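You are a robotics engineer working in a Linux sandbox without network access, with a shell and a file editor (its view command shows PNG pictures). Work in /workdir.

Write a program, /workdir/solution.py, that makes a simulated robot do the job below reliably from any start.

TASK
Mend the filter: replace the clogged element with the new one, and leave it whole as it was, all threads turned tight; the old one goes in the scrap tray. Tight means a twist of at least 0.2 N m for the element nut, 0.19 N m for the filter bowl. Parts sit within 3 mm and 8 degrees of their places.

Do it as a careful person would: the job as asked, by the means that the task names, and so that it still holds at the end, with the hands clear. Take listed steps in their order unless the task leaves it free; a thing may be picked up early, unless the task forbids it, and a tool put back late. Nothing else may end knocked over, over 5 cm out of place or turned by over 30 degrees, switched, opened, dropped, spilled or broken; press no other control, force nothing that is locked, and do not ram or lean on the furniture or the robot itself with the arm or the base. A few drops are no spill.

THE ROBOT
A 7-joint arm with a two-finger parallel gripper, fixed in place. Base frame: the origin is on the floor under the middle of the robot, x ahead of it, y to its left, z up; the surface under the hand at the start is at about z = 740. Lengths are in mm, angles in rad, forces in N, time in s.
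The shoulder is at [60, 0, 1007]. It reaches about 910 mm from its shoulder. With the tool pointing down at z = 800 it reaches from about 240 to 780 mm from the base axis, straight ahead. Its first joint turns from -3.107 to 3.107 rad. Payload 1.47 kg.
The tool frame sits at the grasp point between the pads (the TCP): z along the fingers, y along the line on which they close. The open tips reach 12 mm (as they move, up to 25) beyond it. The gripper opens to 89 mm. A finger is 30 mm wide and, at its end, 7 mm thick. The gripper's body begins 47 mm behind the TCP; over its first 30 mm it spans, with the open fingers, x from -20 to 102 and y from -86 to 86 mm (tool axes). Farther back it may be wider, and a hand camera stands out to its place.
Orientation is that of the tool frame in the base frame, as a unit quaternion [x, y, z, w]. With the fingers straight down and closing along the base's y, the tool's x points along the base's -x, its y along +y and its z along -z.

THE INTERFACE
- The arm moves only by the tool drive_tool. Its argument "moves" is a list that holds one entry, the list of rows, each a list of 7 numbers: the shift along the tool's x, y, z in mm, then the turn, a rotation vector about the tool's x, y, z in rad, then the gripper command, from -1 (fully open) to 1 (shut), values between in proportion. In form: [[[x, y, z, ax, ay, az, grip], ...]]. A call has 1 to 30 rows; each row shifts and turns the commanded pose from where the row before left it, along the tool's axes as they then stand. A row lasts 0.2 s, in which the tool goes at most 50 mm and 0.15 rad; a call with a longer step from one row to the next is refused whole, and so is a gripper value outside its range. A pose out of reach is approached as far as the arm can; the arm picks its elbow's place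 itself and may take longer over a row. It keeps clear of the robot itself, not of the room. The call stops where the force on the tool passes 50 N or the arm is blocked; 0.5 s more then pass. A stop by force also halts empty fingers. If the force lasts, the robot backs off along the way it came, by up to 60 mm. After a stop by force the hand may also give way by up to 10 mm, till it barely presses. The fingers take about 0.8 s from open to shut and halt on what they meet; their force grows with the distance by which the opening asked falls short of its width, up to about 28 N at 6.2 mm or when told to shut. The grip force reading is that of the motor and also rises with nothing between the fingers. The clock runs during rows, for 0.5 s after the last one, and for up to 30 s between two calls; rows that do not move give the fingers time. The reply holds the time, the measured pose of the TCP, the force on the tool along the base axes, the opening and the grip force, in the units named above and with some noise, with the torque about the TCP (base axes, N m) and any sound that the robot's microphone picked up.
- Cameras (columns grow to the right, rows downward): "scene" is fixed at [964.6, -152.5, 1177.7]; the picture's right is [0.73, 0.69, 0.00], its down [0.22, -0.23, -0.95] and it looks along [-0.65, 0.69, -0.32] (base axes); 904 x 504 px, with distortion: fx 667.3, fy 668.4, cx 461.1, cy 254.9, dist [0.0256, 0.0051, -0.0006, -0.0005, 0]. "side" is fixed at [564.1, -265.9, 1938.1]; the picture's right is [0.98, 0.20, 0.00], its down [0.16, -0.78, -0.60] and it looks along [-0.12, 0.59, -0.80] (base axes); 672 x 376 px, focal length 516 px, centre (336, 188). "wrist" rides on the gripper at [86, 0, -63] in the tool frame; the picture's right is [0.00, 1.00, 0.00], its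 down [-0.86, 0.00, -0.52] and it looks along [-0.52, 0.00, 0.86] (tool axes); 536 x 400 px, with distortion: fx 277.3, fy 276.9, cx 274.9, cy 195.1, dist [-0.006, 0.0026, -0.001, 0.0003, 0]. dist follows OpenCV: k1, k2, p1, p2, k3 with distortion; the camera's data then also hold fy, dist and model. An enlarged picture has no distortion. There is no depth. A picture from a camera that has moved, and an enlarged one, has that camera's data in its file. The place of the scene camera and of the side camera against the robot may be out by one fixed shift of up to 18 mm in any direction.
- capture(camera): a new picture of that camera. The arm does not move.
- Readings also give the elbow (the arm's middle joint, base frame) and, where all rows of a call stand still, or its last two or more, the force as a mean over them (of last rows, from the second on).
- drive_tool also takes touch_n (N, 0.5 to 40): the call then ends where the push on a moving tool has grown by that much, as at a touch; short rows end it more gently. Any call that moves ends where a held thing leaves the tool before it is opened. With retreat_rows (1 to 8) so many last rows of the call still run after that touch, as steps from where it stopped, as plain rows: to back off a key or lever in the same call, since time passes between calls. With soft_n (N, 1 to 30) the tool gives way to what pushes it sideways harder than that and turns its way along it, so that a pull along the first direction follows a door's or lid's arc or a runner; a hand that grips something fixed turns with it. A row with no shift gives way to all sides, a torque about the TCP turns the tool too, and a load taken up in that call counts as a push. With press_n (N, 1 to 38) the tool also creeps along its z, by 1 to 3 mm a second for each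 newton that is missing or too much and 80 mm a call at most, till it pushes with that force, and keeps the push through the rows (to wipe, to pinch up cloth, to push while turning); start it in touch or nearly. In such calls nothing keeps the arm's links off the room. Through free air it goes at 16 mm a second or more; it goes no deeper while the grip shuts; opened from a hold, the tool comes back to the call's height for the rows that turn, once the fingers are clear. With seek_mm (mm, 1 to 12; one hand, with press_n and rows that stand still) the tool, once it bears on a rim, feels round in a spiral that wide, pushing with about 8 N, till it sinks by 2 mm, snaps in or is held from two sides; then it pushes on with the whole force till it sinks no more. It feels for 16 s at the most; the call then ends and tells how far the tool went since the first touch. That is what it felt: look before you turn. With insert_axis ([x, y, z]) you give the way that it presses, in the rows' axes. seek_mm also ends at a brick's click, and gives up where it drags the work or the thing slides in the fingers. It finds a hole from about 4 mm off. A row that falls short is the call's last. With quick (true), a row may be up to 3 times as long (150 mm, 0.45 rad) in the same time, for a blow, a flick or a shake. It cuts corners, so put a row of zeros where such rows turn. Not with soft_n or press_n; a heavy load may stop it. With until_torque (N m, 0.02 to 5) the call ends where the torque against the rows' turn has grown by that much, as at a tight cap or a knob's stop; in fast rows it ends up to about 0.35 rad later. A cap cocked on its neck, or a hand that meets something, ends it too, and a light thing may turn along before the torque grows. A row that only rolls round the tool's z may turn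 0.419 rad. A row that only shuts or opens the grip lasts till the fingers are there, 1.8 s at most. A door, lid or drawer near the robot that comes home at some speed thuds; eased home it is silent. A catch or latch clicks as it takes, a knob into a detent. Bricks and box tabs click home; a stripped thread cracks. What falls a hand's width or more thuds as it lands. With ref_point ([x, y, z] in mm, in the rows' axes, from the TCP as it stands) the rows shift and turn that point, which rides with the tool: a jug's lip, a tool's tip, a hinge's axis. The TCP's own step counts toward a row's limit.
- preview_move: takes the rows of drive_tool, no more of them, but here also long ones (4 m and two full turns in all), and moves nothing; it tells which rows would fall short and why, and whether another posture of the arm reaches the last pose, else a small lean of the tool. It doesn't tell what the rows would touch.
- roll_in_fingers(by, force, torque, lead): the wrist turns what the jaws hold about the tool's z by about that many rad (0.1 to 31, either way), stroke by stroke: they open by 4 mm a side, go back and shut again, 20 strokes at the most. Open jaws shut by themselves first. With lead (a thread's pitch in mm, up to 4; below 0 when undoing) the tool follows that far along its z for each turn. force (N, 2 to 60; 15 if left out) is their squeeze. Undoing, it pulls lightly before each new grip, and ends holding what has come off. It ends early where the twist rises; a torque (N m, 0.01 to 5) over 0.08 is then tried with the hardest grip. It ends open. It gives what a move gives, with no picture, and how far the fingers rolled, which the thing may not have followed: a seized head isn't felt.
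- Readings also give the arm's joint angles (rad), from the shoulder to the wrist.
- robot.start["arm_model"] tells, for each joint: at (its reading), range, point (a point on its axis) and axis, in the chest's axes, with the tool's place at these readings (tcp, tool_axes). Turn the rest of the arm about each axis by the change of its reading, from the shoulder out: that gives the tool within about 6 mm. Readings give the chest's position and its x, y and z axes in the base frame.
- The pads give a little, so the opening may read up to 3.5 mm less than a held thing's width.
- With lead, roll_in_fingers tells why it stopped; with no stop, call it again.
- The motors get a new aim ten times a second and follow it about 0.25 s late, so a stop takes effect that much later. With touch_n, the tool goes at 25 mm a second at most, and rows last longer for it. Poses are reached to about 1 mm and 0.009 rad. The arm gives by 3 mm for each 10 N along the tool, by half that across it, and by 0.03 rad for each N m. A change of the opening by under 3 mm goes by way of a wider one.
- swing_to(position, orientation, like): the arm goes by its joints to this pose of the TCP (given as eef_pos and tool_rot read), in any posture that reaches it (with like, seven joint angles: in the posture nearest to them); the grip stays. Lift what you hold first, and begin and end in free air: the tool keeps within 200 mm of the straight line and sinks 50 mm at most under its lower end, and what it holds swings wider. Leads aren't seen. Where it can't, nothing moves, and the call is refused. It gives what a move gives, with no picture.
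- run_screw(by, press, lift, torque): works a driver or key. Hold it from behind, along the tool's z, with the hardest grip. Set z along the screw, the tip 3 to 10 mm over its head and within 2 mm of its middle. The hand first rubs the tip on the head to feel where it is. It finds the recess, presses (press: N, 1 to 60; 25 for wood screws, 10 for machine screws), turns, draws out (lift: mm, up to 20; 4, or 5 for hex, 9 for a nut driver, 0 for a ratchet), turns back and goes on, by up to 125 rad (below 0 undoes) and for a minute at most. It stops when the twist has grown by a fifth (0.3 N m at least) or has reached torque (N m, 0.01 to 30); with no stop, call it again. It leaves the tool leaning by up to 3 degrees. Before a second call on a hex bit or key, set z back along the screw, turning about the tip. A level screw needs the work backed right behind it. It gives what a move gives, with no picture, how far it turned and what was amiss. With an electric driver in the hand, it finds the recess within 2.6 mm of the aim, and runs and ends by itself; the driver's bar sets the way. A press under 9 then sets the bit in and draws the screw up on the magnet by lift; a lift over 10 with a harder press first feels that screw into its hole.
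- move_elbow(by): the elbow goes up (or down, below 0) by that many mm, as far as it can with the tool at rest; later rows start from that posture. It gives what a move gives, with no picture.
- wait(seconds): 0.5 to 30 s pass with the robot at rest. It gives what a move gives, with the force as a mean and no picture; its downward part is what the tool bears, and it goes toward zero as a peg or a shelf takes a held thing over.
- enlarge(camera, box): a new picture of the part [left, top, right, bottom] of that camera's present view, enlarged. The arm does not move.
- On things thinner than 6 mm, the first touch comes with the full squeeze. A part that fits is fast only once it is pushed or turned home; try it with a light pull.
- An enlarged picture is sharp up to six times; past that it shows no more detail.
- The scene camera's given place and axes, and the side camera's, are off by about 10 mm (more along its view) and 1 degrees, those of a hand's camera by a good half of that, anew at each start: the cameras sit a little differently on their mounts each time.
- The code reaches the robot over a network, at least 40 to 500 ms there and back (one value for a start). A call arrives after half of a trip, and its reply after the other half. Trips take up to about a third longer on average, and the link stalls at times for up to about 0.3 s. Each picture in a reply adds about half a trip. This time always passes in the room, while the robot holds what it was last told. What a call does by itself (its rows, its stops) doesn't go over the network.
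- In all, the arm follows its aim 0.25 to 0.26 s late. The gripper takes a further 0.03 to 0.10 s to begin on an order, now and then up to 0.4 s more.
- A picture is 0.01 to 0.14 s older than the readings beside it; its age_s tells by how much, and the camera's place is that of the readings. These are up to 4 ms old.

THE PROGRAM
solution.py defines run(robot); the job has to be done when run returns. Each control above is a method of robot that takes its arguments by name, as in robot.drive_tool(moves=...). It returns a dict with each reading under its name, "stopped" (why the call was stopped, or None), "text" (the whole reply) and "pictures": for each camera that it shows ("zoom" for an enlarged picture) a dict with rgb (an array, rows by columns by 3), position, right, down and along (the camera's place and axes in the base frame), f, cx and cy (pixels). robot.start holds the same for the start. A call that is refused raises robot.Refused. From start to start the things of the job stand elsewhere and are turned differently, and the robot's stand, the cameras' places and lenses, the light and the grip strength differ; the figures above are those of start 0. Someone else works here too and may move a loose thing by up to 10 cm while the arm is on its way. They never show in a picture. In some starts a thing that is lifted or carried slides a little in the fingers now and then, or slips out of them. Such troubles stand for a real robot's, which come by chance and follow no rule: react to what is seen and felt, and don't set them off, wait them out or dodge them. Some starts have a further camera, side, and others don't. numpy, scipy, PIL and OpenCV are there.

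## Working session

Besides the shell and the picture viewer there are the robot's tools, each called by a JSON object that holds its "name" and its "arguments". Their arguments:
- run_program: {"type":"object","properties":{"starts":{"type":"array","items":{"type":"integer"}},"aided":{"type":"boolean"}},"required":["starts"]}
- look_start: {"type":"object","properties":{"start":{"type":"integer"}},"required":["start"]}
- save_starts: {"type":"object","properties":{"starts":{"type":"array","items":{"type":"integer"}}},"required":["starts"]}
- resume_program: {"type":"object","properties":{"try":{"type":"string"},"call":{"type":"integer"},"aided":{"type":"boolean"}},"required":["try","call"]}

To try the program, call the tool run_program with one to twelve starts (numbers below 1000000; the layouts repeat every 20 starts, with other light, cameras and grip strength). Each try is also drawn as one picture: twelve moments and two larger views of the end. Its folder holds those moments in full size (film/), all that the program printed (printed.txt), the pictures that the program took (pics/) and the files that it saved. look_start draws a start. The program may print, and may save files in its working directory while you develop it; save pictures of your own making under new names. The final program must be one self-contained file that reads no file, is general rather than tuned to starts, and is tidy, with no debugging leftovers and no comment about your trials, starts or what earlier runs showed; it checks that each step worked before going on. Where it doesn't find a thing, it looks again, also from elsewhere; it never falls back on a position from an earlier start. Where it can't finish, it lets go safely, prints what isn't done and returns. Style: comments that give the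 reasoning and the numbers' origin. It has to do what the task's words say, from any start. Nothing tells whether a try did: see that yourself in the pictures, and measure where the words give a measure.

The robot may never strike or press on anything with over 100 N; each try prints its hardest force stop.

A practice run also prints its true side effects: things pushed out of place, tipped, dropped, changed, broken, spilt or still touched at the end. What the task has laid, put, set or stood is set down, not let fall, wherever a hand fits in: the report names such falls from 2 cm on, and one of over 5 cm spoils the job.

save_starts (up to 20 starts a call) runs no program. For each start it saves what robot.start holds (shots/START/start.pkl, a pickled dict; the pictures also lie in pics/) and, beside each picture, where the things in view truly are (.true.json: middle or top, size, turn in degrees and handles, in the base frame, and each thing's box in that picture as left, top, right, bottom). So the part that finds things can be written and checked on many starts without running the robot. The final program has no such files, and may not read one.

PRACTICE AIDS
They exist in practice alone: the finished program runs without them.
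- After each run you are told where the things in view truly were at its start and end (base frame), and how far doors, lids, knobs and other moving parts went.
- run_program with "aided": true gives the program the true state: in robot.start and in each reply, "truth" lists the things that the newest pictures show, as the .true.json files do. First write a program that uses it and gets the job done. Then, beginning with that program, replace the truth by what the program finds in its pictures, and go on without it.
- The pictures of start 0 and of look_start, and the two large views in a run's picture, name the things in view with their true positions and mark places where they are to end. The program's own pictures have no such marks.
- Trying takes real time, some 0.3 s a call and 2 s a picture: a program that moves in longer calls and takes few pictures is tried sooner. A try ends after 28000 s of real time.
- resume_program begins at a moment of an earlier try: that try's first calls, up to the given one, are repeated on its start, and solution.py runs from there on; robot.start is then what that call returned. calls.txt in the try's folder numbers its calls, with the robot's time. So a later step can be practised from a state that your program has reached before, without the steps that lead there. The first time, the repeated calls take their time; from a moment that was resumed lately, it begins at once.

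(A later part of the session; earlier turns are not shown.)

{"name": "run_program", "arguments": {"starts": [6,17,18], "aided": true}}

```text
start 6: the program crashed; ended at 6 s after 4 calls; force stops 0; side effects: none; picture: runs/011_start6/film.png
truly, at the start (base frame, mm): filter head middle [567.0, -2.0, 787.0], turned -90.0 degrees; new element middle [375.0, 191.0, 759.0], turned 46.0 degrees; element nut middle [567.0, -2.0, 829.0], turned -90.0 degrees; filter bowl middle [567.0, -2.0, 819.0], turned -90.0 degrees; clogged element middle [567.0, -2.0, 803.0], turned -90.0 degrees; scrap tray top [528.0, 339.0, 744.0], turned -90.0 degrees
truly, at the end (base frame, mm): filter head middle [567.0, -2.0, 787.0], turned -90.0 degrees; new element middle [375.0, 191.0, 759.0], turned 46.0 degrees; element nut middle [567.0, -2.0, 829.0], turned -90.0 degrees; filter bowl middle [567.0, -2.0, 819.0], turned -90.0 degrees; clogged element middle [567.0, -2.0, 803.0], turned -90.0 degrees; scrap tray top [528.0, 339.0, 744.0], turned -90.0 degrees; filter leaflet middle [769.0, -17.0, 873.0], turned -96.0 degrees; scrap tray middle [528.0, 339.0, 755.0], turned -90.0 degrees
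start t=0.0 p=[ 321.   246.1 1146.1] yaw=3.142 tilt=[ 0. -2.] F=[0.4, -0.5, 0.6] M=[-0.04, -0.02, 0.01] op=88.7 gf=0.2 q7=-2.368 st= 
Traceback (most recent call last):
  File "solution.py", line 87, in run
    yaw=az(c)+rel; a.go(np.array([*c,z])+down(yaw)@[dx,dy,0],yaw,still=3); keep(a,'plate',a.zoom('wrist',[*c,755],105))
                                                                                          ~~~~~~^^^^^^^^^^^^^^^^^^^^^^
  File "solution.py", line 55, in zoom
    r=s.r.enlarge(camera=cam,box=[int(u-h),int(w-h),int(u+h),int(w+h)]); s.take(r); return r['pictures']['zoom']
Refused: -17 is not a number from 0 to 400

start 17: the program crashed; ended at 5 s after 4 calls; force stops 0; side effects: none; picture: runs/011_start17/film.png
truly, at the start (base frame, mm): filter head middle [581.0, 37.0, 787.0], turned -80.0 degrees; new element middle [561.0, -143.0, 759.0], turned 105.0 degrees; element nut middle [581.0, 37.0, 829.0], turned -80.0 degrees; filter bowl middle [581.0, 37.0, 819.0], turned -80.0 degrees; clogged element middle [581.0, 37.0, 803.0], turned -80.0 degrees; scrap tray top [578.0, 289.0, 744.0], turned -90.0 degrees; scrap tray middle [578.0, 289.0, 755.0], turned -90.0 degrees
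truly, at the end (base frame, mm): filter head middle [581.0, 37.0, 787.0], turned -80.0 degrees; new element middle [561.0, -143.0, 759.0], turned 105.0 degrees; element nut middle [581.0, 37.0, 829.0], turned -80.0 degrees; filter bowl middle [581.0, 37.0, 819.0], turned -80.0 degrees; clogged element middle [581.0, 37.0, 803.0], turned -80.0 degrees; scrap tray top [578.0, 289.0, 744.0], turned -90.0 degrees; filter leaflet middle [819.0, 93.0, 873.0], turned -75.0 degrees; scrap tray middle [578.0, 289.0, 755.0], turned -90.0 degrees
start t=0.0 p=[ 408.6  343.7 1050.2] yaw=3.142 tilt=[0. 0.] F=[-0.6, -0.6, -0.1] M=[0.0, 0.03, 0.01] op=89.0 gf=0.0 q7=-2.363 st= 
Traceback (most recent call last):
  File "solution.py", line 87, in run
    yaw=az(c)+rel; a.go(np.array([*c,z])+down(yaw)@[dx,dy,0],yaw,still=3); keep(a,'plate',a.zoom('wrist',[*c,755],105))
                                                                                          ~~~~~~^^^^^^^^^^^^^^^^^^^^^^
  File "solution.py", line 55, in zoom
    r=s.r.enlarge(camera=cam,box=[int(u-h),int(w-h),int(u+h),int(w+h)]); s.take(r); return r['pictures']['zoom']
Refused: -12 is not a number from 0 to 400

start 18: the program crashed; ended at 5 s after 4 calls; force stops 0; side effects: none; picture: runs/011_start18/film.png
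truly, at the start (base frame, mm): filter head middle [587.0, 137.0, 787.0], turned -18.0 degrees; new element middle [500.0, -86.0, 759.0], turned 119.0 degrees; element nut middle [587.0, 137.0, 829.0], turned -18.0 degrees; filter bowl middle [587.0, 137.0, 819.0], turned -18.0 degrees; clogged element middle [587.0, 137.0, 803.0], turned -18.0 degrees; scrap tray top [578.0, 339.0, 744.0], turned -90.0 degrees; scrap tray middle [578.0, 339.0, 755.0], turned -90.0 degrees
truly, at the end (base frame, mm): filter head middle [587.0, 137.0, 787.0], turned -18.0 degrees; new element middle [500.0, -86.0, 759.0], turned 119.0 degrees; element nut middle [587.0, 137.0, 829.0], turned -18.0 degrees; filter bowl middle [587.0, 137.0, 819.0], turned -18.0 degrees; clogged element middle [587.0, 137.0, 803.0], turned -18.0 degrees; scrap tray top [578.0, 339.0, 744.0], turned -90.0 degrees; filter leaflet middle [863.0, 133.0, 873.0], turned -86.0 degrees; scrap tray middle [578.0, 339.0, 755.0], turned -90.0 degrees
start t=0.0 p=[ 396.6  238.2 1112.4] yaw=3.142 tilt=[0. 0.] F=[-0.6, 0.0, -0.3] M=[0.0, 0.01, -0.05] op=88.9 gf=0.1 q7=-2.496 st= 
Traceback (most recent call last):
  File "solution.py", line 87, in run
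    yaw=az(c)+rel; a.go(np.array([*c,z])+down(yaw)@[dx,dy,0],yaw,still=3); keep(a,'plate',a.zoom('wrist',[*c,755],105))
                                                                                          ~~~~~~^^^^^^^^^^^^^^^^^^^^^^
  File "solution.py", line 55, in zoom
    r=s.r.enlarge(camera=cam,box=[int(u-h),int(w-h),int(u+h),int(w+h)]); s.take(r); return r['pictures']['zoom']
Refused: -16 is not a number from 0 to 400
```

```bash
cd /workdir; for s in 6 17 18; do cat runs/011_start$s/log.txt | tr -s ' ' | paste -sd';'; done
```

```text
(no output)
```

```bash
cd /workdir; ls; ls dev runs; cat dev/lib0.py; cat dev/e8.py
```

```text
dev
pics
runs
shots
solution.py
src
start0
dev:
all_scene.png
all_side.png
all_wrist.png
chroma.py
e1.py
e2.py
e3.py
e4.py
e5.py
e6.py
e7.py
e8.py
geo1.py
lib0.py
m.png
mont.py
showdata.py
tab.py

runs:
002_start14
003_start14
004_start14
005_start14
006_start14
007_start0
007_start1
007_start2
007_start3
007_start4
007_start6
008_start0
008_start2
009_start6
010_start6
011_start17
011_start18
011_start6
import numpy as np, cv2, time
from scipy.spatial.transform import Rotation as Rot
np.set_printoptions(precision=2, suppress=True, linewidth=200)
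def down(yaw):
    c,s=np.cos(yaw),np.sin(yaw)
    return np.array([[c,s,0],[s,-c,0],[0,0,-1.]])
class A:
    def __init__(s,robot):
        s.r=robot; s.g=-1; s.cams={}; s.quiet=False; s.take(robot.start,'start')
    def take(s,r,tag='',full=False):
        s.last=r
        if 'truth' in r and r['truth']: s.truth={t['name']:t for t in r['truth'] if 'centre' in t or t['name'] not in [u['name'] for u in r['truth'] if 'centre' in u]}
        if 'eef_pos' not in r: return r
        s.p=np.array(r['eef_pos']); s.R=Rot.from_quat(r['tool_rot']).as_matrix()
        s.t=r['time_s']
        s.yaw=np.arctan2(s.R[1,0],s.R[0,0])
        known=('time_s','eef_pos','tool_rot','contact_force','mean force','moment','opening','grasp_force','joint angles','elbow','joints allow','chest')
        extra=[l for l in r['text'].split('\n') if not l.startswith(known) and not l.startswith('stopped')]
        if not s.quiet or (r['stopped'] and 'force on the tool changed' not in r['stopped']) or extra: print(f"{tag} t={r['time_s']} p={s.p} yaw={s.yaw:.3f} tilt={s.R[:2,2]*1000} F={r.get('mean force',r['contact_force'])} M={r['moment']} op={r['opening']} gf={r['grasp_force']} q7={r['joint angles'][6]} st={(r['stopped'] or '')[:110].replace('the force on the tool changed by as much as was asked','TOUCH').split('; the commanded')[0]} {extra if extra else ''}")
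        return r
    def rows(s,rows,tag='rows',**k):
        return s.take(s.r.drive_tool(moves=[[[float(x) for x in r] for r in rows]],**k),tag)
    def go(s,p,yaw=None,g=None,step=40,still=2,tag='go',**k):
        if g is not None: s.g=g
        p=np.array(p,float)
        if yaw is None: yaw=s.yaw
        q=s.last_q()
        d=(yaw-s.yaw+np.pi)%(2*np.pi)-np.pi
        az0=np.arctan2(s.p[1],s.p[0]-60); az1=np.arctan2(p[1],p[0]-60)
        q7=q-d+(az1-az0)
        if q7>3.05: d+=2*np.pi
        if q7<-3.05: d-=2*np.pi
        n=int(max(1,np.ceil(np.linalg.norm(p-s.p)/step),np.ceil(abs(d)/0.14)))
        R=s.R.copy(); P=s.p.copy(); rows=[]; y0=s.yaw; p0=s.p.copy()
        for i in range(1,n+1):
            Pi=p0+(p-p0)*i/n; Ri=down(y0+d*i/n)
            rows.append([*(R.T@(Pi-P)),*Rot.from_matrix(R.T@Ri).as_rotvec(),s.g]); P,R=Pi,Ri
        rows+=[[0]*6+[s.g]]*still
        for i in range(0,len(rows),30): r=s.rows(rows[i:i+30],tag,**k)
        return r
    def last_q(s):
        if 'joint angles' in s.last: s.q7=s.last['joint angles'][6]
        return s.q7
    def grip(s,g,**k):
        s.g=g; return s.rows([[0]*6+[g]]*3,'grip',**k)
    def roll(s,**k):
        return s.take(s.r.roll_in_fingers(**k),f'roll{k}')
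    def cap(s,cam='wrist'):
        s.last_q(); r=s.r.capture(camera=cam); s.take(r); return r['pictures'][cam]
    def zoom(s,cam,P,half):
        s.last_q()
        if cam!='wrist' and cam not in s.cams: s.cams[cam]=s.cap(cam)
        c=s.cams[cam] if cam!='wrist' else s.cap()
        v=np.array(P)-c['position']; z=v@c['along']; u=c['cx']+c['f']*(v@c['right'])/z; w=c['cy']+c['f']*(v@c['down'])/z; h=half*c['f']/z
        r=s.r.enlarge(camera=cam,box=[int(u-h),int(w-h),int(u+h),int(w+h)]); s.take(r); return r['pictures']['zoom']
    def show(s,*names):
        for n in names:
            t=s.truth.get(n)
            if t: print('   TRUE',n,t.get('centre'),t.get('yaw'),t.get('tilt'),t.get('foot_top_z'))
def G(mm): return 1-2*mm/89
import pickle
DATA=[]
def keep(a,tag,pic):
    DATA.append(dict(tag=tag,pic=pic,truth=dict(a.truth),p=a.p.copy(),R=a.R.copy()))
def dump():
    pickle.dump(DATA,open('data.pkl','wb'))
def az(p): return np.arctan2(p[1],p[0]-60)
def off(a,name):
    t=a.truth.get(name)
    if t: print('   INHAND',name,a.R.T@(np.array(t['centre'])-a.p),'tilt',t['tilt'],'at',t['centre'],'t',round(a.t))
def run(robot):
    a=A(robot); a.quiet=True; log=open('log.txt','w')
    def sw(p,yaw):
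        a.go(p,yaw)
        a.take(robot.swing_to(position=[float(x) for x in p],orientation=Rot.from_matrix(down(yaw)).as_quat().tolist(),like=a.last['joint angles']))
    def touch(name,p,yaw,g,n=25):
        a.g=g; sw(p,yaw); a.rows([[0,0,1,0,0,0,g]]*n,touch_n=2); r=a.rows([[0]*6+[g]]*3); print('touch',name,a.p,r['mean force'],r['opening'],file=log); a.go([*p[:2],p[2]+5])
    def views(name,e,z,zc,half,rels=(2.4,0.6,-1.2)):
        for rel in rels:
            a.go([*e,z],az(e)+rel,still=3); keep(a,name,a.zoom('wrist',[*e,zc],half))
    def held(name,dz,half):
        keep(a,'held '+name,a.zoom('wrist',a.p+a.R[:,2]*dz,half)); t=a.truth[name]; print('held',name,a.R.T@(np.array(t['centre'])-a.p),t['tilt'],file=log)
    T=lambda n:np.array(a.truth[n]['centre'][:2])
    c=T('filter head'); e=T('new element'); hy=np.radians(a.truth['filter head']['yaw']); ex=np.array([np.cos(hy),np.sin(hy)])
    a.go([*c,960],az(c)+2.4,g=G(89))
    for rel,z,dx,dy in ((2.4,950,-30,50),(2.4,950,-30,-50),(0.6,935,0,0),(-1.2,935,-50,0)):
        yaw=az(c)+rel; a.go(np.array([*c,z])+down(yaw)@[dx,dy,0],yaw,still=3); keep(a,'plate',a.zoom('wrist',[*c,755],105))
    yaw=az(c)+2.4
    a.go([*c,935],yaw)
    touch('knob',[*c,900],yaw,G(5)); touch('cap',[*c,885],yaw,G(45)); a.go([*c,935])
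    y2=hy+np.pi/2
    if abs((y2-az(c)+np.pi)%(2*np.pi)-np.pi)>2.4: y2+=np.pi
    P=c+[0,-170]; N=c+[-120,-110]
    a.go([*N,935],yaw); touch('table',[*N,775],yaw,G(5)); a.go([*N,935]); a.g=G(70)
    a.go([*e,935],az(e)+2.4); views('new element',e,835,762,32); a.go([*e,935])
    a.go([*c,935],yaw,g=G(50)); sw([*c,900],yaw); a.rows([[0,0,5,0,0,0,a.g]]*5); a.grip(1)
    for i in range(4):
        r=a.roll(by=-31,force=30,lead=-2)
        if r['stopped']: break
    a.go([*a.p[:2],960],step=8); a.go([*P,960],yaw); a.go([*P,855]); a.go([*P,830],step=1.5,touch_n=3,still=0); a.grip(G(70)); a.go([*P,900]); a.cap(); P=T('filter bowl')
    views('filter bowl',P,900,790,60); a.go([*P,935])
    a.go([*c,935],yaw); touch('nut',[*c,872],yaw,G(5)); a.g=G(42); sw([*c,874],yaw); a.rows([[0,0,5,0,0,0,a.g]]*5); a.grip(1)
    for i in range(6):
        r=a.roll(by=-31,force=30,lead=-1)
        if r['stopped']: break
    a.go([*a.p[:2],900],step=8); a.go([*N,900],yaw); a.go([*N,785]); a.go([*N,755],step=1.5,touch_n=3,still=0); a.grip(G(70)); a.go([*N,830]); a.cap(); N=T('element nut')
    views('element nut',N,820,748,25)
    a.g=G(45); sw([*N,790],yaw); a.rows([[0,0,4.6,0,0,0,a.g]]*5); a.grip(1); held('element nut',20,22)
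    a.go([*N,900]); held('element nut',20,22); a.go([*c,885],y2); held('element nut',20,22); keep(a,'plate held',a.zoom('wrist',[*c,755],105)); a.go([*c,900]); a.go([*N,900],yaw); a.go([*N,785]); a.go([*N,755],step=1.5,touch_n=3,still=0); a.grip(G(50)); a.go([*N,935])
    a.go([*c,935],yaw); touch('stud',[*c,870],yaw,G(0)); touch('element top',[*c,870],yaw,G(15),30); a.go([*c,935])
    y3=hy+np.pi/2
    if abs((y3-az(c)+np.pi)%(2*np.pi)-np.pi)>2.4: y3+=np.pi
    Q=c+78*ex; a.go([*Q,935],y3); touch('plate',[*Q,790],y3,G(0)); a.go([*Q,935])
    a.go([*P,935],yaw,g=G(50)); a.cap(); P=T('filter bowl'); sw([*P,866],yaw); a.rows([[0,0,5,0,0,0,a.g]]*5); a.grip(1); held('filter bowl',38,48)
    a.go([*P,965]); held('filter bowl',38,48); a.go([*c,960],y2); held('filter bowl',38,48); keep(a,'plate held',a.zoom('wrist',[*c,755],105))
    dump(); log.close()
```

```bash
cd /workdir; cat dev/geo1.py; cat dev/showdata.py; cat dev/mont.py; cat shots/0/pics/000_scene.true.json; nproc; free -g
```

```text
# measure plate geometry with a free bundle fit on the saved wrist views
import pickle,cv2,numpy as np,sys
from scipy.spatial.transform import Rotation as Rot
from scipy.optimize import least_squares
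from scipy.ndimage import map_coordinates
np.set_printoptions(precision=2,suppress=True,linewidth=200)
class V:
    def __init__(s,pic):
        s.f,s.c=pic['f'],np.array([pic['cx'],pic['cy']])-.5
        s.p=np.array(pic['position']); s.A=np.column_stack([pic['right'],pic['down'],pic['along']])
        im=cv2.GaussianBlur(pic['rgb'].astype(np.float32),(0,0),0.8)
        s.s=2.5*im[...,1]-1.5*im[...,0]; s.rgb=pic['rgb']
    def proj(s,P,m):
        q=(P-s.p)@s.A; q=(q-m[:3])@Rot.from_rotvec(m[3:]/1000).as_matrix()
        return s.c+s.f*q[...,:2]/q[...,2:]
def plate(x,g,eye):
    c,sn=np.cos(x[2]),np.sin(x[2]); ex,ey=np.array([c,sn,0]),np.array([-sn,c,0]); o=np.array([x[0],x[1],x[3]])
    P=[];N=[]
    for n,t,d,h in ((ex,ey,g[0],g[1]),(-ex,ey,g[0],g[1]),(ey,ex,g[1],g[0]),(-ey,ex,g[1],g[0])):
        k=np.linspace(-.92,.92,24)[:,None]; near=(eye-o)@n>d
        P.append(o+n*d+k*t*h+[0,0,-g[2] if near else 0]); N.append(np.tile(n,(24,1)))
    return np.vstack(P),np.vstack(N),
def edges(v,uv,n,w):
    t=np.arange(-w,w+.1,.5); S=0
    for k in (-1.5,0,1.5):
        q=uv[:,None]+t[None,:,None]*n[:,None]+k*np.stack([-n[:,1],n[:,0]],1)[:,None]
        S=S+map_coordinates(v.s,[q[...,1],q[...,0]],order=1,cval=np.nan)/3
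    g=np.nan_to_num(S[:,2:]-S[:,:-2]); i=np.clip(g.argmax(1),1,g.shape[1]-2); r=np.arange(len(i))
    a,b,c=g[r,i-1],g[r,i],g[r,i+1]; d=t[i+1]+.25*np.clip((a-c)/np.minimum(a-2*b+c,-1e-6),-1,1)
    return uv+n*d[:,None],b>6
for s in (0,1,2,3,4,6):
    D=pickle.load(open(f'runs/007_start{s}/data.pkl','rb')); vs=[V(d['pic']) for d in D if d['tag']=='plate']
    t=D[0]['truth']['filter head']; X=np.array([*t['centre'][:2],np.radians(t['yaw']),752,0,0,0,0,0,0,85,52,12.])
    for w in (30,15,8,4,3):
        obs=[]
        for v in vs:
            P,N=plate(X[:4],X[10:],v.p); uv=v.proj(P,X[4:10]); P2=P+np.cross([0,0,1],N); tt=v.proj(P2,X[4:10])-uv; n=np.stack([tt[:,1],-tt[:,0]],1); n/=np.linalg.norm(n,axis=1)[:,None]
            n*=np.sign(((v.proj(P+N,X[4:10])-uv)*n).sum(1))[:,None]
            e,ok=edges(v,uv,n,w); obs.append((e,n,ok))
        def res(X):
            return np.concatenate([((v.proj(plate(X[:4],X[10:],v.p)[0],X[4:10])-e)*n).sum(1)[ok] for v,(e,n,ok) in zip(vs,obs)]+[[(X[3]-752)*10]])
        r=least_squares(res,X,loss='cauchy',f_scale=max(.3,w/8),x_scale=[1,1,.01,1,1,1,1,5,5,5,1,1,1]); X=r.x
    print(s,X[:2]-t['centre'][:2],round(np.degrees(X[2])-t['yaw'],2),'mount',X[4:10],'geo',X[10:],'rms',np.median(np.abs(r.fun)).round(2),(np.abs(r.fun)<1).sum(),len(r.fun))
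import pickle,sys,cv2,numpy as np
def mont(ims,cols,w,out='/workdir/dev/m.png'):
    ims=[cv2.resize(i,(w,int(i.shape[0]*w/i.shape[1])),interpolation=cv2.INTER_AREA) for i in ims]
    h=max(i.shape[0] for i in ims)
    ims=[cv2.copyMakeBorder(i,0,h-i.shape[0],0,0,0) for i in ims]
    while len(ims)%cols: ims.append(ims[0]*0)
    cv2.imwrite(out,np.vstack([np.hstack(ims[i:i+cols]) for i in range(0,len(ims),cols)])[...,::-1])
import sys,cv2,numpy as np
# usage: mont.py out cols width files...
out,cols,w=sys.argv[1],int(sys.argv[2]),int(sys.argv[3])
ims=[]
for f in sys.argv[4:]:
    im=cv2.imread(f); im=cv2.resize(im,(w,int(im.shape[0]*w/im.shape[1])),interpolation=cv2.INTER_AREA)
    cv2.putText(im,f.split('/')[-1][:-4] if len(set(x.split('/')[1] for x in sys.argv[4:]))==1 else f.split('/')[1]+' '+f.split('/')[-1][:-4],(3,14),0,0.45,(0,255,255),1); ims.append(im)
h=max(i.shape[0] for i in ims)
ims=[cv2.copyMakeBorder(i,0,h-i.shape[0],0,0,0) for i in ims]
while len(ims)%cols: ims.append(ims[0]*0)
cv2.imwrite(out,np.vstack([np.hstack(ims[i:i+cols]) for i in range(0,len(ims),cols)]))
{"time_s": 0.0, "things": [{"name": "filter head", "centre": [307.0, 389.0, 787.0], "size": [170.0, 104.0, 94.0], "yaw": -11.0, "tilt": 0, "foot_top_z": [740.0, 834.0], "box": [338, 320, 461, 388]}, {"name": "new element", "centre": [578.0, 382.0, 759.0], "size": [30.0, 30.0, 38.0], "yaw": 43.0, "tilt": 0, "foot_top_z": [740.0, 778.0], "box": [535, 391, 562, 434]}, {"name": "element nut", "centre": [307.0, 389.0, 829.0], "size": [27.0, 26.0, 15.0], "yaw": -11.0, "tilt": 0, "foot_top_z": [822.0, 837.0], "box": [385, 293, 404, 302]}, {"name": "filter bowl", "centre": [307.0, 389.0, 819.0], "size": [58.0, 57.0, 90.0], "yaw": -11.0, "tilt": 0, "foot_top_z": [774.0, 864.0], "box": [374, 269, 417, 340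]}, {"name": "clogged element", "centre": [307.0, 389.0, 803.0], "size": [30.0, 30.0, 38.0], "yaw": -11.0, "tilt": 0, "foot_top_z": [784.0, 822.0], "box": [384, 298, 407, 329]}, {"name": "scrap tray", "top": [240.0, 648.0, 744.0], "size": [132.0, 92.0], "yaw": -45.0}, {"name": "scrap tray", "centre": [240.0, 648.0, 755.0], "size": [150.0, 110.0, 30.0], "yaw": -45.0, "tilt": 0, "foot_top_z": [740.0, 770.0], "box": [451, 262, 518, 308]}]}2
               total        used        free      shared  buff/cache   available
Mem:               3           0           3           0           0           3
Swap:              0           0           0
```

View /workdir/start0/pics/000_scene.png

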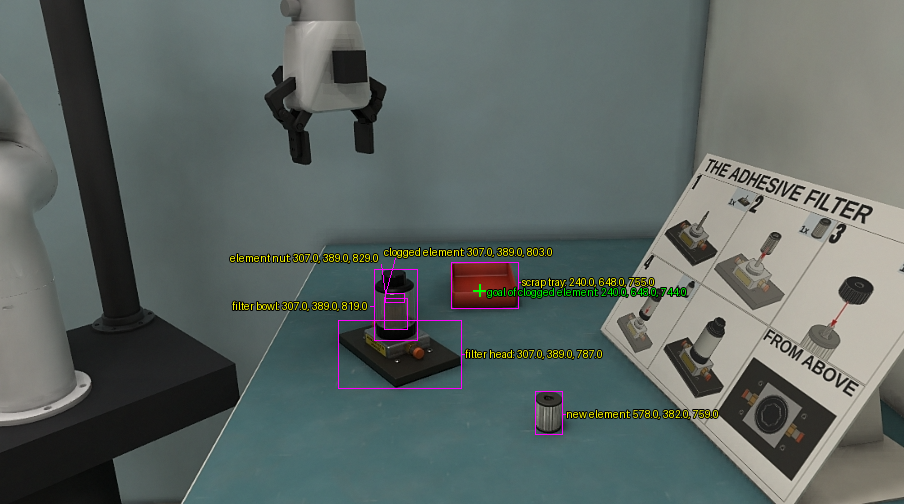

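```bash
cd /workdir; python - <<'E'
s=open('dev/lib0.py').read()
s=s.replace("box=[int(u-h),int(w-h),int(u+h),int(w+h)])","box=[max(0,int(u-h)),max(0,int(w-h)),min(c['rgb'].shape[1],int(u+h)),min(c['rgb'].shape[0],int(w+h))])")
open('dev/lib0.py','w').write(s)
E
cat dev/lib0.py dev/e8.py > solution.py
```

```text
(no output)
```

{"name": "run_program", "arguments": {"starts": [6,17,18], "aided": true}}

```text
start 6: the program ran to its end; ended at 564 s after 152 calls; force stops 0; side effects: gf bowl is still touched; picture: runs/012_start6/film.png
truly, at the start (base frame, mm): filter head middle [567.0, -2.0, 787.0], turned -90.0 degrees; new element middle [375.0, 191.0, 759.0], turned 46.0 degrees; element nut middle [567.0, -2.0, 829.0], turned -90.0 degrees; filter bowl middle [567.0, -2.0, 819.0], turned -90.0 degrees; clogged element middle [567.0, -2.0, 803.0], turned -90.0 degrees; scrap tray top [528.0, 339.0, 744.0], turned -90.0 degrees
truly, at the end (base frame, mm): filter head middle [566.0, -2.0, 787.0], turned -89.0 degrees; new element middle [334.0, 150.0, 759.0], turned 44.0 degrees; element nut middle [448.0, -112.0, 747.0], turned -79.0 degrees; filter bowl middle [566.0, -3.0, 903.0], turned -22.0 degrees; clogged element middle [566.0, -2.0, 803.0], turned -89.0 degrees; scrap tray top [528.0, 339.0, 744.0], turned -90.0 degrees; filter leaflet middle [769.0, -17.0, 873.0], turned -96.0 degrees; scrap tray middle [528.0, 339.0, 755.0], turned -90.0 degrees
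start t=0.0 p=[ 321.   246.1 1146.1] yaw=3.142 tilt=[ 0. -2.] F=[0.4, -0.5, 0.6] M=[-0.04, -0.02, 0.01] op=88.7 gf=0.2 q7=-2.368 st= 
roll{'by': -31, 'force': 30, 'lead': -2} t=154.1 p=[566.7  -1.7 879.4] yaw=2.580 tilt=[-2.77 -9.61] F=[0.09, 0.16, -0.08] M=[0.04, 0.0, -0.03] op=50.9 gf=0.0 q7=-2.557 st= ['fingers rolled: -12.758', 'strokes: 6']
roll{'by': -31, 'force': 30, 'lead': -2} t=212.0 p=[566.   -1.2 888.1] yaw=2.757 tilt=[ -5.02 -15.32] F=[-0.4, 0.2, -0.5] M=[0.01, 0.01, -0.02] op=34.0 gf=28.0 q7=-2.704 st=it has come off its thread and is still held ['fingers rolled: -10.647', 'strokes: 6']
roll{'by': -31, 'force': 30, 'lead': -1} t=335.0 p=[567.   -1.9 852.3] yaw=2.743 tilt=[ -2.38 -11.76] F=[-0.05, 0.18, 0.05] M=[0.0, 0.0, 0.0] op=40.9 gf=0.1 q7=-2.658 st= ['fingers rolled: -16.057', 'strokes: 6']
roll{'by': -31, 'force': 30, 'lead': -1} t=409.0 p=[566.   -1.4 855.5] yaw=-2.836 tilt=[  1.67 -24.03] F=[0.01, 0.02, -0.07] M=[0.0, 0.01, 0.01] op=39.8 gf=0.1 q7=-3.058 st= ['fingers rolled: -16.406', 'strokes: 6']
roll{'by': -31, 'force': 30, 'lead': -1} t=440.3 p=[566.6  -1.4 861.9] yaw=-2.836 tilt=[ -0.3  -24.33] F=[0.7, -0.5, 0.3] M=[-0.03, 0.02, 0.02] op=25.8 gf=27.7 q7=-3.025 st=it has come off its thread and is still held ['fingers rolled: -6.283', 'strokes: 3']

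start 17: the program ran to its end; ended at 543 s after 153 calls; force stops 0; side effects: none; picture: runs/012_start17/film.png
truly, at the start (base frame, mm): filter head middle [581.0, 37.0, 787.0], turned -80.0 degrees; new element middle [561.0, -143.0, 759.0], turned 105.0 degrees; element nut middle [581.0, 37.0, 829.0], turned -80.0 degrees; filter bowl middle [581.0, 37.0, 819.0], turned -80.0 degrees; clogged element middle [581.0, 37.0, 803.0], turned -80.0 degrees; scrap tray top [578.0, 289.0, 744.0], turned -90.0 degrees; scrap tray middle [578.0, 289.0, 755.0], turned -90.0 degrees
truly, at the end (base frame, mm): filter head middle [581.0, 37.0, 787.0], turned -80.0 degrees; new element middle [561.0, -144.0, 759.0], turned 104.0 degrees; element nut middle [462.0, -76.0, 747.0], turned -75.0 degrees; filter bowl middle [622.0, -130.0, 768.0], turned 104.0 degrees; clogged element middle [581.0, 37.0, 803.0], turned -80.0 degrees; scrap tray top [578.0, 289.0, 744.0], turned -90.0 degrees; filter leaflet middle [819.0, 93.0, 873.0], turned -75.0 degrees; scrap tray middle [578.0, 289.0, 755.0], turned -90.0 degrees
start t=0.0 p=[ 408.6  343.7 1050.2] yaw=3.142 tilt=[0. 0.] F=[-0.6, -0.6, -0.1] M=[0.0, 0.03, 0.01] op=89.0 gf=0.0 q7=-2.363 st= 
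roll{'by': -31, 'force': 30, 'lead': -2} t=149.7 p=[580.8  36.9 878.6] yaw=2.649 tilt=[-3.39  2.91] F=[0.04, 0.03, -0.13] M=[0.02, -0.01, -0.02] op=51.0 gf=0.1 q7=-2.571 st= ['fingers rolled: -12.758', 'strokes: 6']
roll{'by': -31, 'force': 30, 'lead': -2} t=201.9 p=[580.7  36.6 880.9] yaw=0.208 tilt=[-11.19  10.89] F=[-0.21, -0.19, -0.07] M=[-0.03, -0.04, -0.01] op=51.0 gf=0.0 q7=-0.169 st=it turns too hard, or the strokes slip, at about 0.72 N m ['fingers rolled: -6.51', 'strokes: 5']
roll{'by': -31, 'force': 30, 'lead': -1} t=322.7 p=[580.8  37.  851.4] yaw=2.816 tilt=[ 0.68 -8.22] F=[-0.02, -0.08, -0.08] M=[-0.07, -0.02, -0.01] op=39.9 gf=0.1 q7=-2.644 st= ['fingers rolled: -16.057', 'strokes: 6']
roll{'by': -31, 'force': 30, 'lead': -1} t=398.8 p=[580.2  36.7 853.6] yaw=-2.993 tilt=[ 2.44 -5.84] F=[0.18, 0.04, -0.08] M=[-0.01, 0.0, 0.01] op=39.1 gf=0.1 q7=-3.056 st= ['fingers rolled: -16.232', 'strokes: 6']
roll{'by': -31, 'force': 30, 'lead': -1} t=429.4 p=[580.8  36.8 859.7] yaw=2.941 tilt=[ 7.36 -6.77] F=[0.0, -0.5, 0.2] M=[0.02, 0.01, 0.02] op=26.1 gf=24.3 q7=-2.731 st=it has come off its thread and is still held ['fingers rolled: -5.934', 'strokes: 3']

start 18: the program ran to its end; ended at 546 s after 155 calls; force stops 0; side effects: none; picture: runs/012_start18/film.png
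truly, at the start (base frame, mm): filter head middle [587.0, 137.0, 787.0], turned -18.0 degrees; new element middle [500.0, -86.0, 759.0], turned 119.0 degrees; element nut middle [587.0, 137.0, 829.0], turned -18.0 degrees; filter bowl middle [587.0, 137.0, 819.0], turned -18.0 degrees; clogged element middle [587.0, 137.0, 803.0], turned -18.0 degrees; scrap tray top [578.0, 339.0, 744.0], turned -90.0 degrees; scrap tray middle [578.0, 339.0, 755.0], turned -90.0 degrees
truly, at the end (base frame, mm): filter head middle [587.0, 137.0, 787.0], turned -18.0 degrees; new element middle [500.0, -86.0, 759.0], turned 119.0 degrees; element nut middle [468.0, 27.0, 747.0], turned -27.0 degrees; filter bowl middle [611.0, -124.0, 785.0], turned -22.0 degrees; clogged element middle [587.0, 137.0, 803.0], turned -18.0 degrees; scrap tray top [578.0, 339.0, 744.0], turned -90.0 degrees; scrap tray middle [578.0, 339.0, 755.0], turned -90.0 degrees; filter leaflet middle [863.0, 133.0, 873.0], turned -86.0 degrees
start t=0.0 p=[ 396.6  238.2 1112.4] yaw=3.142 tilt=[0. 0.] F=[-0.6, 0.0, -0.3] M=[0.0, 0.01, -0.05] op=88.9 gf=0.1 q7=-2.496 st= 
roll{'by': -31, 'force': 30, 'lead': -2} t=154.0 p=[586.9 137.  879.1] yaw=2.836 tilt=[-1.22 -7.91] F=[-0.12, -0.31, -0.13] M=[0.0, -0.01, -0.01] op=50.3 gf=0.0 q7=-2.525 st= ['fingers rolled: -12.758', 'strokes: 6']
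roll{'by': -31, 'force': 30, 'lead': -2} t=185.4 p=[587.4 137.5 886.6] yaw=3.019 tilt=[2.24 3.87] F=[-0.2, -0.9, -0.7] M=[0.01, 0.0, -0.02] op=33.1 gf=28.2 q7=-2.674 st=it has come off its thread and is still held ['fingers rolled: -6.458', 'strokes: 3']
roll{'by': -31, 'force': 30, 'lead': -1} t=309.6 p=[586.7 136.9 851.6] yaw=-2.755 tilt=[  2.69 -13.74] F=[-0.06, 0.17, -0.16] M=[0.0, -0.01, -0.02] op=40.4 gf=0.0 q7=-3.042 st= ['fingers rolled: -16.581', 'strokes: 6']
roll{'by': -31, 'force': 30, 'lead': -1} t=383.9 p=[586.8 136.8 854.7] yaw=-2.749 tilt=[9.42 3.91] F=[-0.2, 0.05, -0.13] M=[-0.02, 0.01, 0.02] op=39.9 gf=0.0 q7=-3.06 st= ['fingers rolled: -15.708', 'strokes: 6']
roll{'by': -31, 'force': 30, 'lead': -1} t=414.8 p=[586.7 136.1 861.2] yaw=-2.747 tilt=[10.59  8.23] F=[-0.2, -0.2, -1.1] M=[0.0, 0.01, -0.01] op=25.7 gf=27.8 q7=-3.07 st=it has come off its thread and is still held ['fingers rolled: -6.283', 'strokes: 3']
```

```bash
cd /workdir; for s in 6 17 18; do echo == $s; cat runs/012_start$s/log.txt; done; ls runs/012_start17 runs/012_start17/film; sed -n 40,62p runs/012_start17/calls.txt | cut -c1-260
```

```text
== 6
touch knob [567.6  -1.2 888.4] [0.09, -0.19, 0.03] 3.9
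touch cap [567.   -1.9 871.6] [-0.12, -0.25, 0.24] 45.3
touch table [ 447.6 -111.9  765. ] [0.16, -0.04, 0.1] 4.0
touch nut [567.   -2.1 861.7] [0.05, 0.05, 0.09] 5.1
held element nut [-0.31  0.38 18.8 ] 0
held element nut [-0.07 -0.07 19.  ] 0
held element nut [ 0.34  0.1  19.7 ] 0
touch stud [567.1  -1.7 858.2] [0.0, -0.23, -0.1] 0.0
touch element top [566.5  -2.5 847.2] [0.05, -0.15, 0.17] 14.9
touch plate [566.9 -80.1 778.6] [0.1, -0.22, 0.27] 0.0
held filter bowl [-0.53 -0.4  56.9 ] 0
held filter bowl [-0.34 -0.39 56.6 ] 1
held filter bowl [-0.24 -0.22 57.1 ] 1
== 17
touch knob [580.9  37.6 888.3] [-0.01, 0.02, 0.41] 4.2
touch cap [581.1  36.9 871.7] [0.03, 0.01, 0.32] 44.4
touch table [461.1 -73.  764.9] [-0.2, -0.17, 0.09] 4.8
touch nut [581.   36.2 861.8] [-0.15, -0.04, 0.59] 4.1
held element nut [-0.08  0.16 18.2 ] 1
held element nut [ 0.95  0.06 18.9 ] 1
held element nut [-0.02  0.63 18.2 ] 1
touch stud [580.6  37.2 858.3] [-0.11, -0.05, 0.19] 0.1
touch element top [580.8  37.5 847.2] [-0.01, 0.13, -0.01] 14.7
touch plate [594.3 -39.3 778.4] [0.24, -0.06, -0.03] 0.0
held filter bowl [ 0.77  1.16 73.8 ] 92
held filter bowl [  0.68  -0.66 197.3 ] 92
held filter bowl [ 13.76 173.3  189.96] 92
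== 18
touch knob [587.2 137.2 888.5] [0.16, 0.19, -0.03] 4.4
touch cap [588.  137.5 871.7] [-0.25, -0.06, 0.19] 44.3
touch table [466.9  27.8 764.8] [-0.1, 0.22, 0.31] 5.0
touch nut [587.  137.8 861.8] [-0.14, -0.29, -0.09] 4.9
held element nut [-0.2  -0.61 18.1 ] 0
held element nut [-0.49  0.56 18.9 ] 0
held element nut [-0.22 -0.18 18.7 ] 0
touch stud [586.1 135.3 858.2] [0.22, -0.07, 0.13] 0.3
touch element top [587.2 137.2 847.1] [-0.1, -0.03, -0.09] 14.9
touch plate [661.6 112.8 778.4] [0.16, 0.23, -0.07] 0.0
held filter bowl [-63.46 -68.2   57.55] 0
held filter bowl [-63.41 -67.37 179.17] 0
held filter bowl [-241.4   102.95  174.15] 0
runs/012_start17:
calls.txt
data.pkl
film
film.png
log.txt
pics
printed.txt
solution.py

runs/012_start17/film:
00_0s.png
01_12s.png
02_37s.png
03_49s.png
04_61s.png
05_74s.png
06_202s.png
07_227s.png
08_323s.png
09_429s.png
10_506s.png
11_543s.png
40 65.5 s drive_tool
41 65.6 s capture
42 65.9 s enlarge
43 67.7 s drive_tool
44 74.3 s drive_tool
45 75.2 s drive_tool
46 76.5 s drive_tool
47 77.4 s swing_to
48 79.2 s drive_tool
49 80.9 s drive_tool
50 149.7 s roll_in_fingers
51 201.9 s roll_in_fingers
52 205.0 s drive_tool
53 209.4 s drive_tool
54 211.1 s drive_tool
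55 212.3 s drive_tool
56 213.6 s drive_tool
57 215.3 s drive_tool
58 216.5 s drive_tool
59 216.7 s capture
60 218.7 s drive_tool
61 218.8 s capture
62 219.0 s enlarge
```

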